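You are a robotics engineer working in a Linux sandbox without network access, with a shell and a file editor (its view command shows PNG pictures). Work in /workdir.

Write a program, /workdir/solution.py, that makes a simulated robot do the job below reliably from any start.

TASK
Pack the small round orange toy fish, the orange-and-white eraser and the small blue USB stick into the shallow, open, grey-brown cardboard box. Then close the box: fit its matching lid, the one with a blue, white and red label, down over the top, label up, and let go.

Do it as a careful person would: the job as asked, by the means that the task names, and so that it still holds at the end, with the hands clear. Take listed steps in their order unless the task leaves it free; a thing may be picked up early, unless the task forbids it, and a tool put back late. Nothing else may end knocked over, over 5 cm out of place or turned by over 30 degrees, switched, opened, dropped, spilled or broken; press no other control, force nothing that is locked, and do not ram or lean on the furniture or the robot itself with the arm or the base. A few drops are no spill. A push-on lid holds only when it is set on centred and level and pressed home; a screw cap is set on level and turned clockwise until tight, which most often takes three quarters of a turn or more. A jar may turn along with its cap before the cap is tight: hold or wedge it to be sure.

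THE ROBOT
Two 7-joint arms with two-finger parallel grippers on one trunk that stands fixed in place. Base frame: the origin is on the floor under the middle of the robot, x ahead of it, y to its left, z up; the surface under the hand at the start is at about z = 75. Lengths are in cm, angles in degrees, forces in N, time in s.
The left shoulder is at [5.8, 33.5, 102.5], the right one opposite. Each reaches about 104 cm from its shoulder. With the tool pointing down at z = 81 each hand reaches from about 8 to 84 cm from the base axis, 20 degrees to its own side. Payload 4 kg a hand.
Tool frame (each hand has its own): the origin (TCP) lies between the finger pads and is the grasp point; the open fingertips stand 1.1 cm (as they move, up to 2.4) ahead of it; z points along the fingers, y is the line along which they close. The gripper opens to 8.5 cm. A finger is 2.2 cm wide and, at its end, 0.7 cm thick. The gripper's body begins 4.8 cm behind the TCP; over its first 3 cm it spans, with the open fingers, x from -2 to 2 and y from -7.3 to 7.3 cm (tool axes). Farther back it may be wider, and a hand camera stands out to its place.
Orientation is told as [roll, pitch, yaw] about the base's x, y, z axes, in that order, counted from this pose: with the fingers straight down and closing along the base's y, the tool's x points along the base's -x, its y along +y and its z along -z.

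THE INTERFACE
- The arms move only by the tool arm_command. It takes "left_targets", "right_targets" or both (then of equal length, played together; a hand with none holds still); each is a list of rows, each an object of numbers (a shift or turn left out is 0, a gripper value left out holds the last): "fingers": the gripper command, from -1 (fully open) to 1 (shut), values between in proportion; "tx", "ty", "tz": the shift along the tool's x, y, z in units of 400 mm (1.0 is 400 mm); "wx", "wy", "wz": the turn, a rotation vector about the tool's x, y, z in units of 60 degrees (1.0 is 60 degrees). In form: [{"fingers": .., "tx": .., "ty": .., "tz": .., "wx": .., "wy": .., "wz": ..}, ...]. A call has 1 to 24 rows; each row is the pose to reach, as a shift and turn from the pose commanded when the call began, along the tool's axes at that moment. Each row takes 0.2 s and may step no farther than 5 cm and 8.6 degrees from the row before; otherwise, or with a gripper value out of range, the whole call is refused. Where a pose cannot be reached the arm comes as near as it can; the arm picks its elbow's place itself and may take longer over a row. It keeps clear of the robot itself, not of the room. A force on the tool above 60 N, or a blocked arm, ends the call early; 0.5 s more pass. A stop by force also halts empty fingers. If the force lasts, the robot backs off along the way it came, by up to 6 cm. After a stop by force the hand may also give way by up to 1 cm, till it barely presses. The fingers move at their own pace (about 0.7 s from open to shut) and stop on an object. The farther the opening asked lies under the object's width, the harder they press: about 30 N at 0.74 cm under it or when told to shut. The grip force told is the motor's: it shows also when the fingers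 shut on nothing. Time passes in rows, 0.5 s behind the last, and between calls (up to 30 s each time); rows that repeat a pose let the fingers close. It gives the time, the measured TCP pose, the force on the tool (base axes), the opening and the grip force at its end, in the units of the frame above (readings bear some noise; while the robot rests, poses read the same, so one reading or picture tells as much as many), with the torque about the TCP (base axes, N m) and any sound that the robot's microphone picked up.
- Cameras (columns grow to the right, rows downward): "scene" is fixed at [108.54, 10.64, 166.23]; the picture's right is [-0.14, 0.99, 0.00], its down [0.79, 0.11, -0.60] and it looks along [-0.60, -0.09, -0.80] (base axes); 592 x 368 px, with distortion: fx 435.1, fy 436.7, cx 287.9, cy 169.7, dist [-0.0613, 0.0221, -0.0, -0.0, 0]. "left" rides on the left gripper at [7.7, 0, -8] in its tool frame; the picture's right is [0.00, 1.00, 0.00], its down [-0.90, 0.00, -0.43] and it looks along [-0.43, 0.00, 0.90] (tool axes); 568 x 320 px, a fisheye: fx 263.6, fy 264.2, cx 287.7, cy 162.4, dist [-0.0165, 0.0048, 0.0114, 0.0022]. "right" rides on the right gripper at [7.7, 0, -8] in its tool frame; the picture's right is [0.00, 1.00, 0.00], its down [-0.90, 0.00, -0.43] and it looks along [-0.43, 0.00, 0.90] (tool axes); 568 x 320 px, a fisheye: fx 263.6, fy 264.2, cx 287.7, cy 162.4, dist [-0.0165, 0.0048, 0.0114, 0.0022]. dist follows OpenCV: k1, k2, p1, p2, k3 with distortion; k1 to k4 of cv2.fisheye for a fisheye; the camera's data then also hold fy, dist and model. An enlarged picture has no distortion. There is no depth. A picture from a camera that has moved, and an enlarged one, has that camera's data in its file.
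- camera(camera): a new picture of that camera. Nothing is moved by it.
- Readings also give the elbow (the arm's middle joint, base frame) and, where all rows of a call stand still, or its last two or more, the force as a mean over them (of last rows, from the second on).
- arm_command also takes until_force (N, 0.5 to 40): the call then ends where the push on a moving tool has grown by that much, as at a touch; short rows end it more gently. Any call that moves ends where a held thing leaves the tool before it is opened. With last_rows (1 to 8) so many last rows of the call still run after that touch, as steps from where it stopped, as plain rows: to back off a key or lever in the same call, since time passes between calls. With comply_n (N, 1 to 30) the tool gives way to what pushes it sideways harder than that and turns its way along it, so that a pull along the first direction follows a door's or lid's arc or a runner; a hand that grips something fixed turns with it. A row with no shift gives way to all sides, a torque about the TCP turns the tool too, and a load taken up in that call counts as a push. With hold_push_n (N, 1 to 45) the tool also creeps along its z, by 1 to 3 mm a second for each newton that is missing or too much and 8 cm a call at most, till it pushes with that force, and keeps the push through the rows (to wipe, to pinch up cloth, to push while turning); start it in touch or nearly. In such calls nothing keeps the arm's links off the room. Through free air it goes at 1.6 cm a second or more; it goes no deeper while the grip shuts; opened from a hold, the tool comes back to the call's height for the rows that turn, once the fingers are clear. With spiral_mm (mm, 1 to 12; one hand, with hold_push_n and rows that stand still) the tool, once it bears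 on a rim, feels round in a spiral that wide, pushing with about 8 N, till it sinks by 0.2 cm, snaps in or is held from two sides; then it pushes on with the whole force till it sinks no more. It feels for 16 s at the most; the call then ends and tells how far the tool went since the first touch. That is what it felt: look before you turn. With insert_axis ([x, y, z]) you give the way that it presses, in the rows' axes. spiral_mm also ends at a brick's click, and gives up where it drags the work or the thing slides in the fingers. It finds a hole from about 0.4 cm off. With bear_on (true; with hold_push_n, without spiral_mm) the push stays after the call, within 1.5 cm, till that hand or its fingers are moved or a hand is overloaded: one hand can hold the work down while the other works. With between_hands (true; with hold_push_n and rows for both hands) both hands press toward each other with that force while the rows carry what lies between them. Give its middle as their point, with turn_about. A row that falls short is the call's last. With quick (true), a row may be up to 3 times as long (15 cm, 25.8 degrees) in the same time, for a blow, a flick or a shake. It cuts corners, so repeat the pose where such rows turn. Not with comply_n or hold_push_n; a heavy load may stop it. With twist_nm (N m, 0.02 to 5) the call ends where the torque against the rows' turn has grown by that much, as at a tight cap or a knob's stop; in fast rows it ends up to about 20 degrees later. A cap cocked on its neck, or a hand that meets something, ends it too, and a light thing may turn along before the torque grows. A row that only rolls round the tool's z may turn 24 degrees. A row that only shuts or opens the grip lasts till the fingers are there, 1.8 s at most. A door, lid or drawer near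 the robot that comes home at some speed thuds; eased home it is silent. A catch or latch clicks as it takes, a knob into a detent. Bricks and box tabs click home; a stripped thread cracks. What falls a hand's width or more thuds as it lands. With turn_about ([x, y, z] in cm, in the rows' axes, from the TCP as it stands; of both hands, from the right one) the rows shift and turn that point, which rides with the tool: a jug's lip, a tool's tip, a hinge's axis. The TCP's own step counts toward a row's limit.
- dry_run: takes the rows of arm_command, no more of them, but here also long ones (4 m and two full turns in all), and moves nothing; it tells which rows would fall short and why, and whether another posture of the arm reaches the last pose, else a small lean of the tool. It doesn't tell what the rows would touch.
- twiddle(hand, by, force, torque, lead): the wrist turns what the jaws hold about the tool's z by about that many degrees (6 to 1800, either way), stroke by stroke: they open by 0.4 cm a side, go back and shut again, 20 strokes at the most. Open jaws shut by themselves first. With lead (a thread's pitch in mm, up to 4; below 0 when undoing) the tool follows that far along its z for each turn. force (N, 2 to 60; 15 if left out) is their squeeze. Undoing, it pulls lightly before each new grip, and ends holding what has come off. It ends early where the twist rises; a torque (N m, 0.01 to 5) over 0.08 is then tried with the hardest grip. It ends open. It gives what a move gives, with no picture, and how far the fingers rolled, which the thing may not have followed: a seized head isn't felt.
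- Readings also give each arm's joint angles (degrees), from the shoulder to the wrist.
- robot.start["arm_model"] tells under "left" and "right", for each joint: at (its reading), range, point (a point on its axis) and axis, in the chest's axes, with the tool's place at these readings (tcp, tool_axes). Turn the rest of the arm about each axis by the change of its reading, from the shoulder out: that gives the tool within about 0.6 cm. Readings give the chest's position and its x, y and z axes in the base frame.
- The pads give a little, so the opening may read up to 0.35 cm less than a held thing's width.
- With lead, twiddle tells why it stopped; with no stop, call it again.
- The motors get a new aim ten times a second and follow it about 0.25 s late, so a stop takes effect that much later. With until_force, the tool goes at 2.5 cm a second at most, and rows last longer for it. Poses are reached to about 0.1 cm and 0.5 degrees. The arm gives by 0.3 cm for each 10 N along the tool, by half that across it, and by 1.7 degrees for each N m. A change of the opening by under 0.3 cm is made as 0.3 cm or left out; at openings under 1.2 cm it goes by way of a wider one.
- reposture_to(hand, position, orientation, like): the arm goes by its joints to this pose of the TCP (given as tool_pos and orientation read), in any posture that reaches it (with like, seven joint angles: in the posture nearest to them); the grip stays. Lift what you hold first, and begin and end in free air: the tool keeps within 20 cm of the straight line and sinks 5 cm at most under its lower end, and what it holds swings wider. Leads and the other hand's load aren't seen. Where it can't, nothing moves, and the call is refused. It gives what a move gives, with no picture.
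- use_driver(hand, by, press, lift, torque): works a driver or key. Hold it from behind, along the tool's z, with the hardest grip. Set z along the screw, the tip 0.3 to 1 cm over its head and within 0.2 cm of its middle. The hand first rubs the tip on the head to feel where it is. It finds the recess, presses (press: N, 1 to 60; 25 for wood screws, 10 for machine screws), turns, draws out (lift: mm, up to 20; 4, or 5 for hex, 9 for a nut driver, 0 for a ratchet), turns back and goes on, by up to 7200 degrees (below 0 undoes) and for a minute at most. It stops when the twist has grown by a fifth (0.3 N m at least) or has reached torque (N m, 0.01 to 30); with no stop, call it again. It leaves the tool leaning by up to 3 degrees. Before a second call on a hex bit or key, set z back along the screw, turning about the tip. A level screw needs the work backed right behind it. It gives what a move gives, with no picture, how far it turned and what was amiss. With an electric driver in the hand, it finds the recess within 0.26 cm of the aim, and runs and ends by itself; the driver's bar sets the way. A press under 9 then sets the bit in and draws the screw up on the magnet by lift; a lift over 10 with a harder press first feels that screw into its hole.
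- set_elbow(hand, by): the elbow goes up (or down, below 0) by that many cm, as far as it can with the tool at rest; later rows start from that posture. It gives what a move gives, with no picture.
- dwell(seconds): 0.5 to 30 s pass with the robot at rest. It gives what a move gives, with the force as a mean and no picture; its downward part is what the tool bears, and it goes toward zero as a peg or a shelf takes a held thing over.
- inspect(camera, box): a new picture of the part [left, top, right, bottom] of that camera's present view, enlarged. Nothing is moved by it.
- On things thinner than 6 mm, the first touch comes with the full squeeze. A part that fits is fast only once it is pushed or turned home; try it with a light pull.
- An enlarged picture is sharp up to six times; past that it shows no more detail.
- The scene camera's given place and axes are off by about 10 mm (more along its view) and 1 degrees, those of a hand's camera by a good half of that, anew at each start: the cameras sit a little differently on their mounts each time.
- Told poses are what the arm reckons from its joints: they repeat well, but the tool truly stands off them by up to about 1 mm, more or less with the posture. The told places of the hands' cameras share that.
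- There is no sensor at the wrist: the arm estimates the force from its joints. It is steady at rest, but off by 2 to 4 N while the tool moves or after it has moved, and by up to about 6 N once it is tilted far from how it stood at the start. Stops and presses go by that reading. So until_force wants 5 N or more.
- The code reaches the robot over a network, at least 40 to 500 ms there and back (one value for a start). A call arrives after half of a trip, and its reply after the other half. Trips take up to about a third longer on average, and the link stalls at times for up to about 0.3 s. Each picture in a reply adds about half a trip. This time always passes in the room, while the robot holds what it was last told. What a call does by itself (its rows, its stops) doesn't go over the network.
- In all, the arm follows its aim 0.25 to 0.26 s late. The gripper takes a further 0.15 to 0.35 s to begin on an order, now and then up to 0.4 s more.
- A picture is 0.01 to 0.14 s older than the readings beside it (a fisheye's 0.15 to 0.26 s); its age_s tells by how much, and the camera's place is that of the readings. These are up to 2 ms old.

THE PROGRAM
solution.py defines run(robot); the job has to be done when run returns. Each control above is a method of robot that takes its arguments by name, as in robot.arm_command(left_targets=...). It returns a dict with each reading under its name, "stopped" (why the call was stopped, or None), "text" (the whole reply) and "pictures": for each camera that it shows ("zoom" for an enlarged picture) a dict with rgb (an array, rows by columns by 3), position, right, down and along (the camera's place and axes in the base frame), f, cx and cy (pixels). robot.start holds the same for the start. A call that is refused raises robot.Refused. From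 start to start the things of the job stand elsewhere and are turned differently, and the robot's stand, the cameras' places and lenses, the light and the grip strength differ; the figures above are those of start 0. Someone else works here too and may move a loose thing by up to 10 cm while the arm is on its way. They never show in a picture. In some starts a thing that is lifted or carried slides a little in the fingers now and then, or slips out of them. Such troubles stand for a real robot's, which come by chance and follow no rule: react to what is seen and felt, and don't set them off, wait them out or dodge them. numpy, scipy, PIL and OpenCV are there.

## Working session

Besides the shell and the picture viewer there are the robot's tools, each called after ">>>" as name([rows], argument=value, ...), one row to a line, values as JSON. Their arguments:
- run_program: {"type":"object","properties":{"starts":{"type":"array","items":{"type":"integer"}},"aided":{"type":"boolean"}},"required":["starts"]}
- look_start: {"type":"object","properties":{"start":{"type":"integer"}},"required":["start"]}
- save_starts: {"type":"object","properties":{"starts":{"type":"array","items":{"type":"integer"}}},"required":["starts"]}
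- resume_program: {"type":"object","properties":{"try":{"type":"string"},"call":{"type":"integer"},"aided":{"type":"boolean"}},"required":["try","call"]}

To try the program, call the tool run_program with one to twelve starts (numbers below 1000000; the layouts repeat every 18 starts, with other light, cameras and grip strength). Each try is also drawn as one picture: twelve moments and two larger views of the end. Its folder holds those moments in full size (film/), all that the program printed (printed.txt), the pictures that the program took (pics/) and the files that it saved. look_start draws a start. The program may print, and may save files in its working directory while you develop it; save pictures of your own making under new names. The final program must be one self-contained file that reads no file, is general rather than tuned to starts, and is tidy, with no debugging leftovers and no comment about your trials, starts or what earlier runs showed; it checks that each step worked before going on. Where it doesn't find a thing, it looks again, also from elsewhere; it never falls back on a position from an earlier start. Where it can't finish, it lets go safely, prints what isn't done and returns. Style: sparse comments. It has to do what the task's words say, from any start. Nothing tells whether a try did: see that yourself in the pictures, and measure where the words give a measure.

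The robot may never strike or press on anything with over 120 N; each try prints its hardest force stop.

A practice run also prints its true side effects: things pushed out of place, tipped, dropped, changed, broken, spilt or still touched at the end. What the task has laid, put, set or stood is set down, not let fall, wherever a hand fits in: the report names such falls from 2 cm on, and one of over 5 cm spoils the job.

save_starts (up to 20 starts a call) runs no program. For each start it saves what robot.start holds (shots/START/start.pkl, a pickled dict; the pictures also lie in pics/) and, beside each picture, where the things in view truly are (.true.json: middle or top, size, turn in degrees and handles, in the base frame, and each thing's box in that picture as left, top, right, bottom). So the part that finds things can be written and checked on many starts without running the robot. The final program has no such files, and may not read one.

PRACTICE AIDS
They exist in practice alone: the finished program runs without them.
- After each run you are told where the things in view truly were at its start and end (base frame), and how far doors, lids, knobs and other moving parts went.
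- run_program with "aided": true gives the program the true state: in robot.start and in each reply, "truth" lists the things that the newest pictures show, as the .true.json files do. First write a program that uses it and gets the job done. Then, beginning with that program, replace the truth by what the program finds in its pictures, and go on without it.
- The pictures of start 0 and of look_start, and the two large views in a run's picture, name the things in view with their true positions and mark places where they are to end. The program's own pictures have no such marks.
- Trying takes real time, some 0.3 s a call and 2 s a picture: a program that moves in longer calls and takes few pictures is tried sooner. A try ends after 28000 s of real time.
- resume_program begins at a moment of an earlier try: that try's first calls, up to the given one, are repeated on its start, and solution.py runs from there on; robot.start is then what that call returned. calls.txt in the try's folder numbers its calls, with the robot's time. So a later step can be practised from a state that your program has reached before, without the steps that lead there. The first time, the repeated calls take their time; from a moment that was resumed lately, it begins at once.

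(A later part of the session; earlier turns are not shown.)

View /workdir/view/m.png

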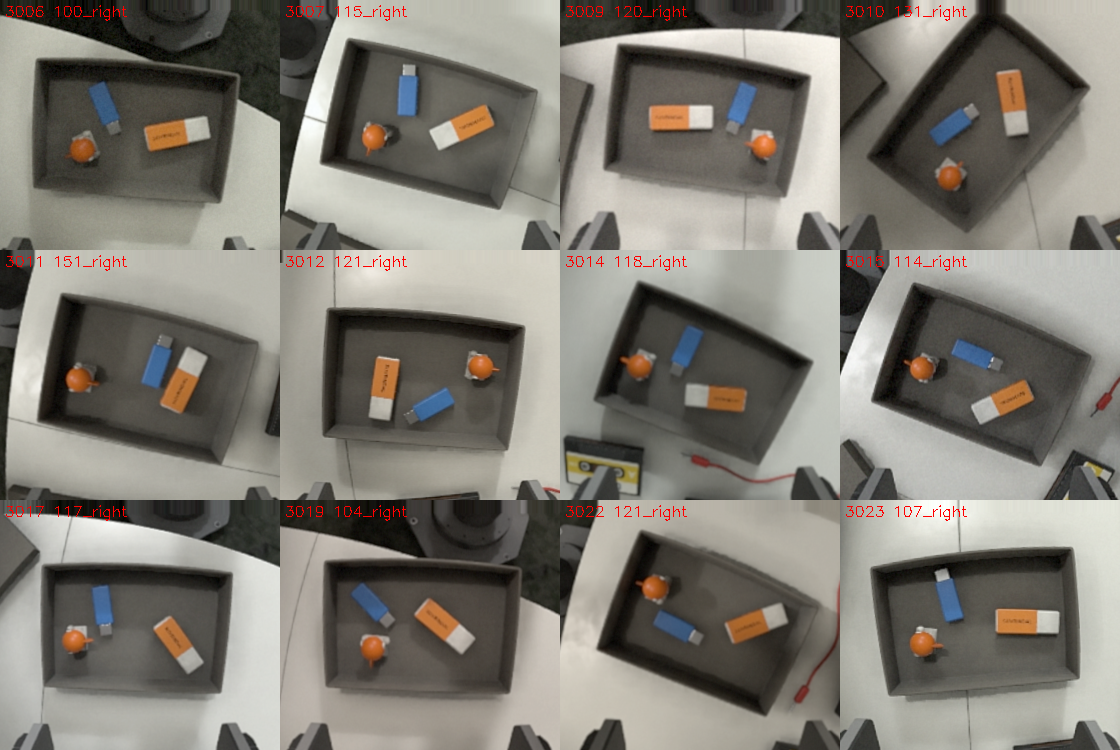

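View /workdir/view/m2.png

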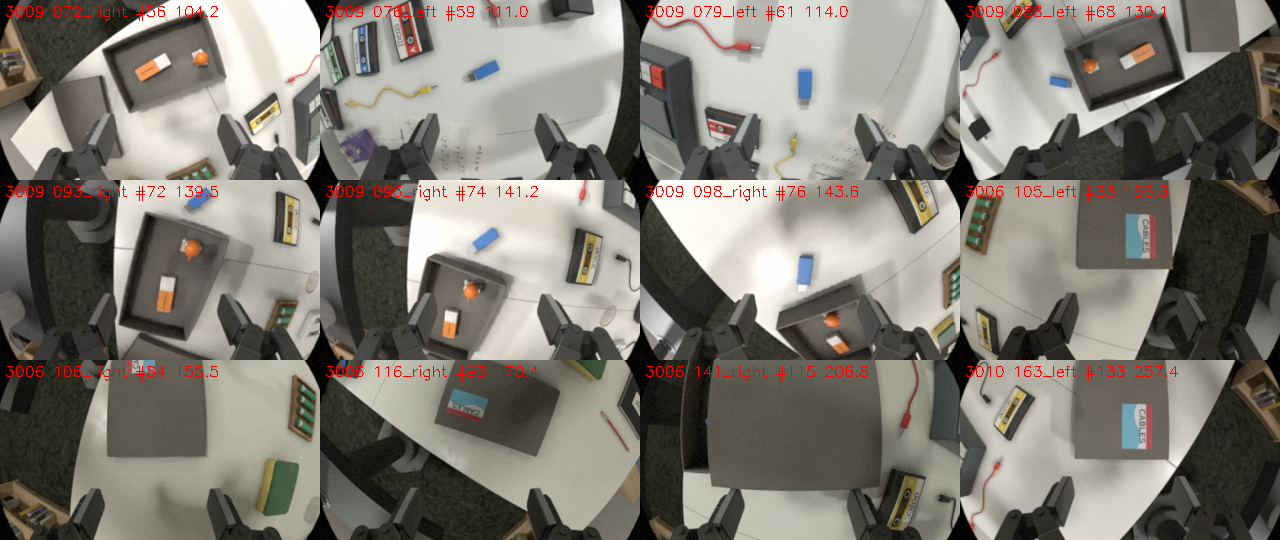

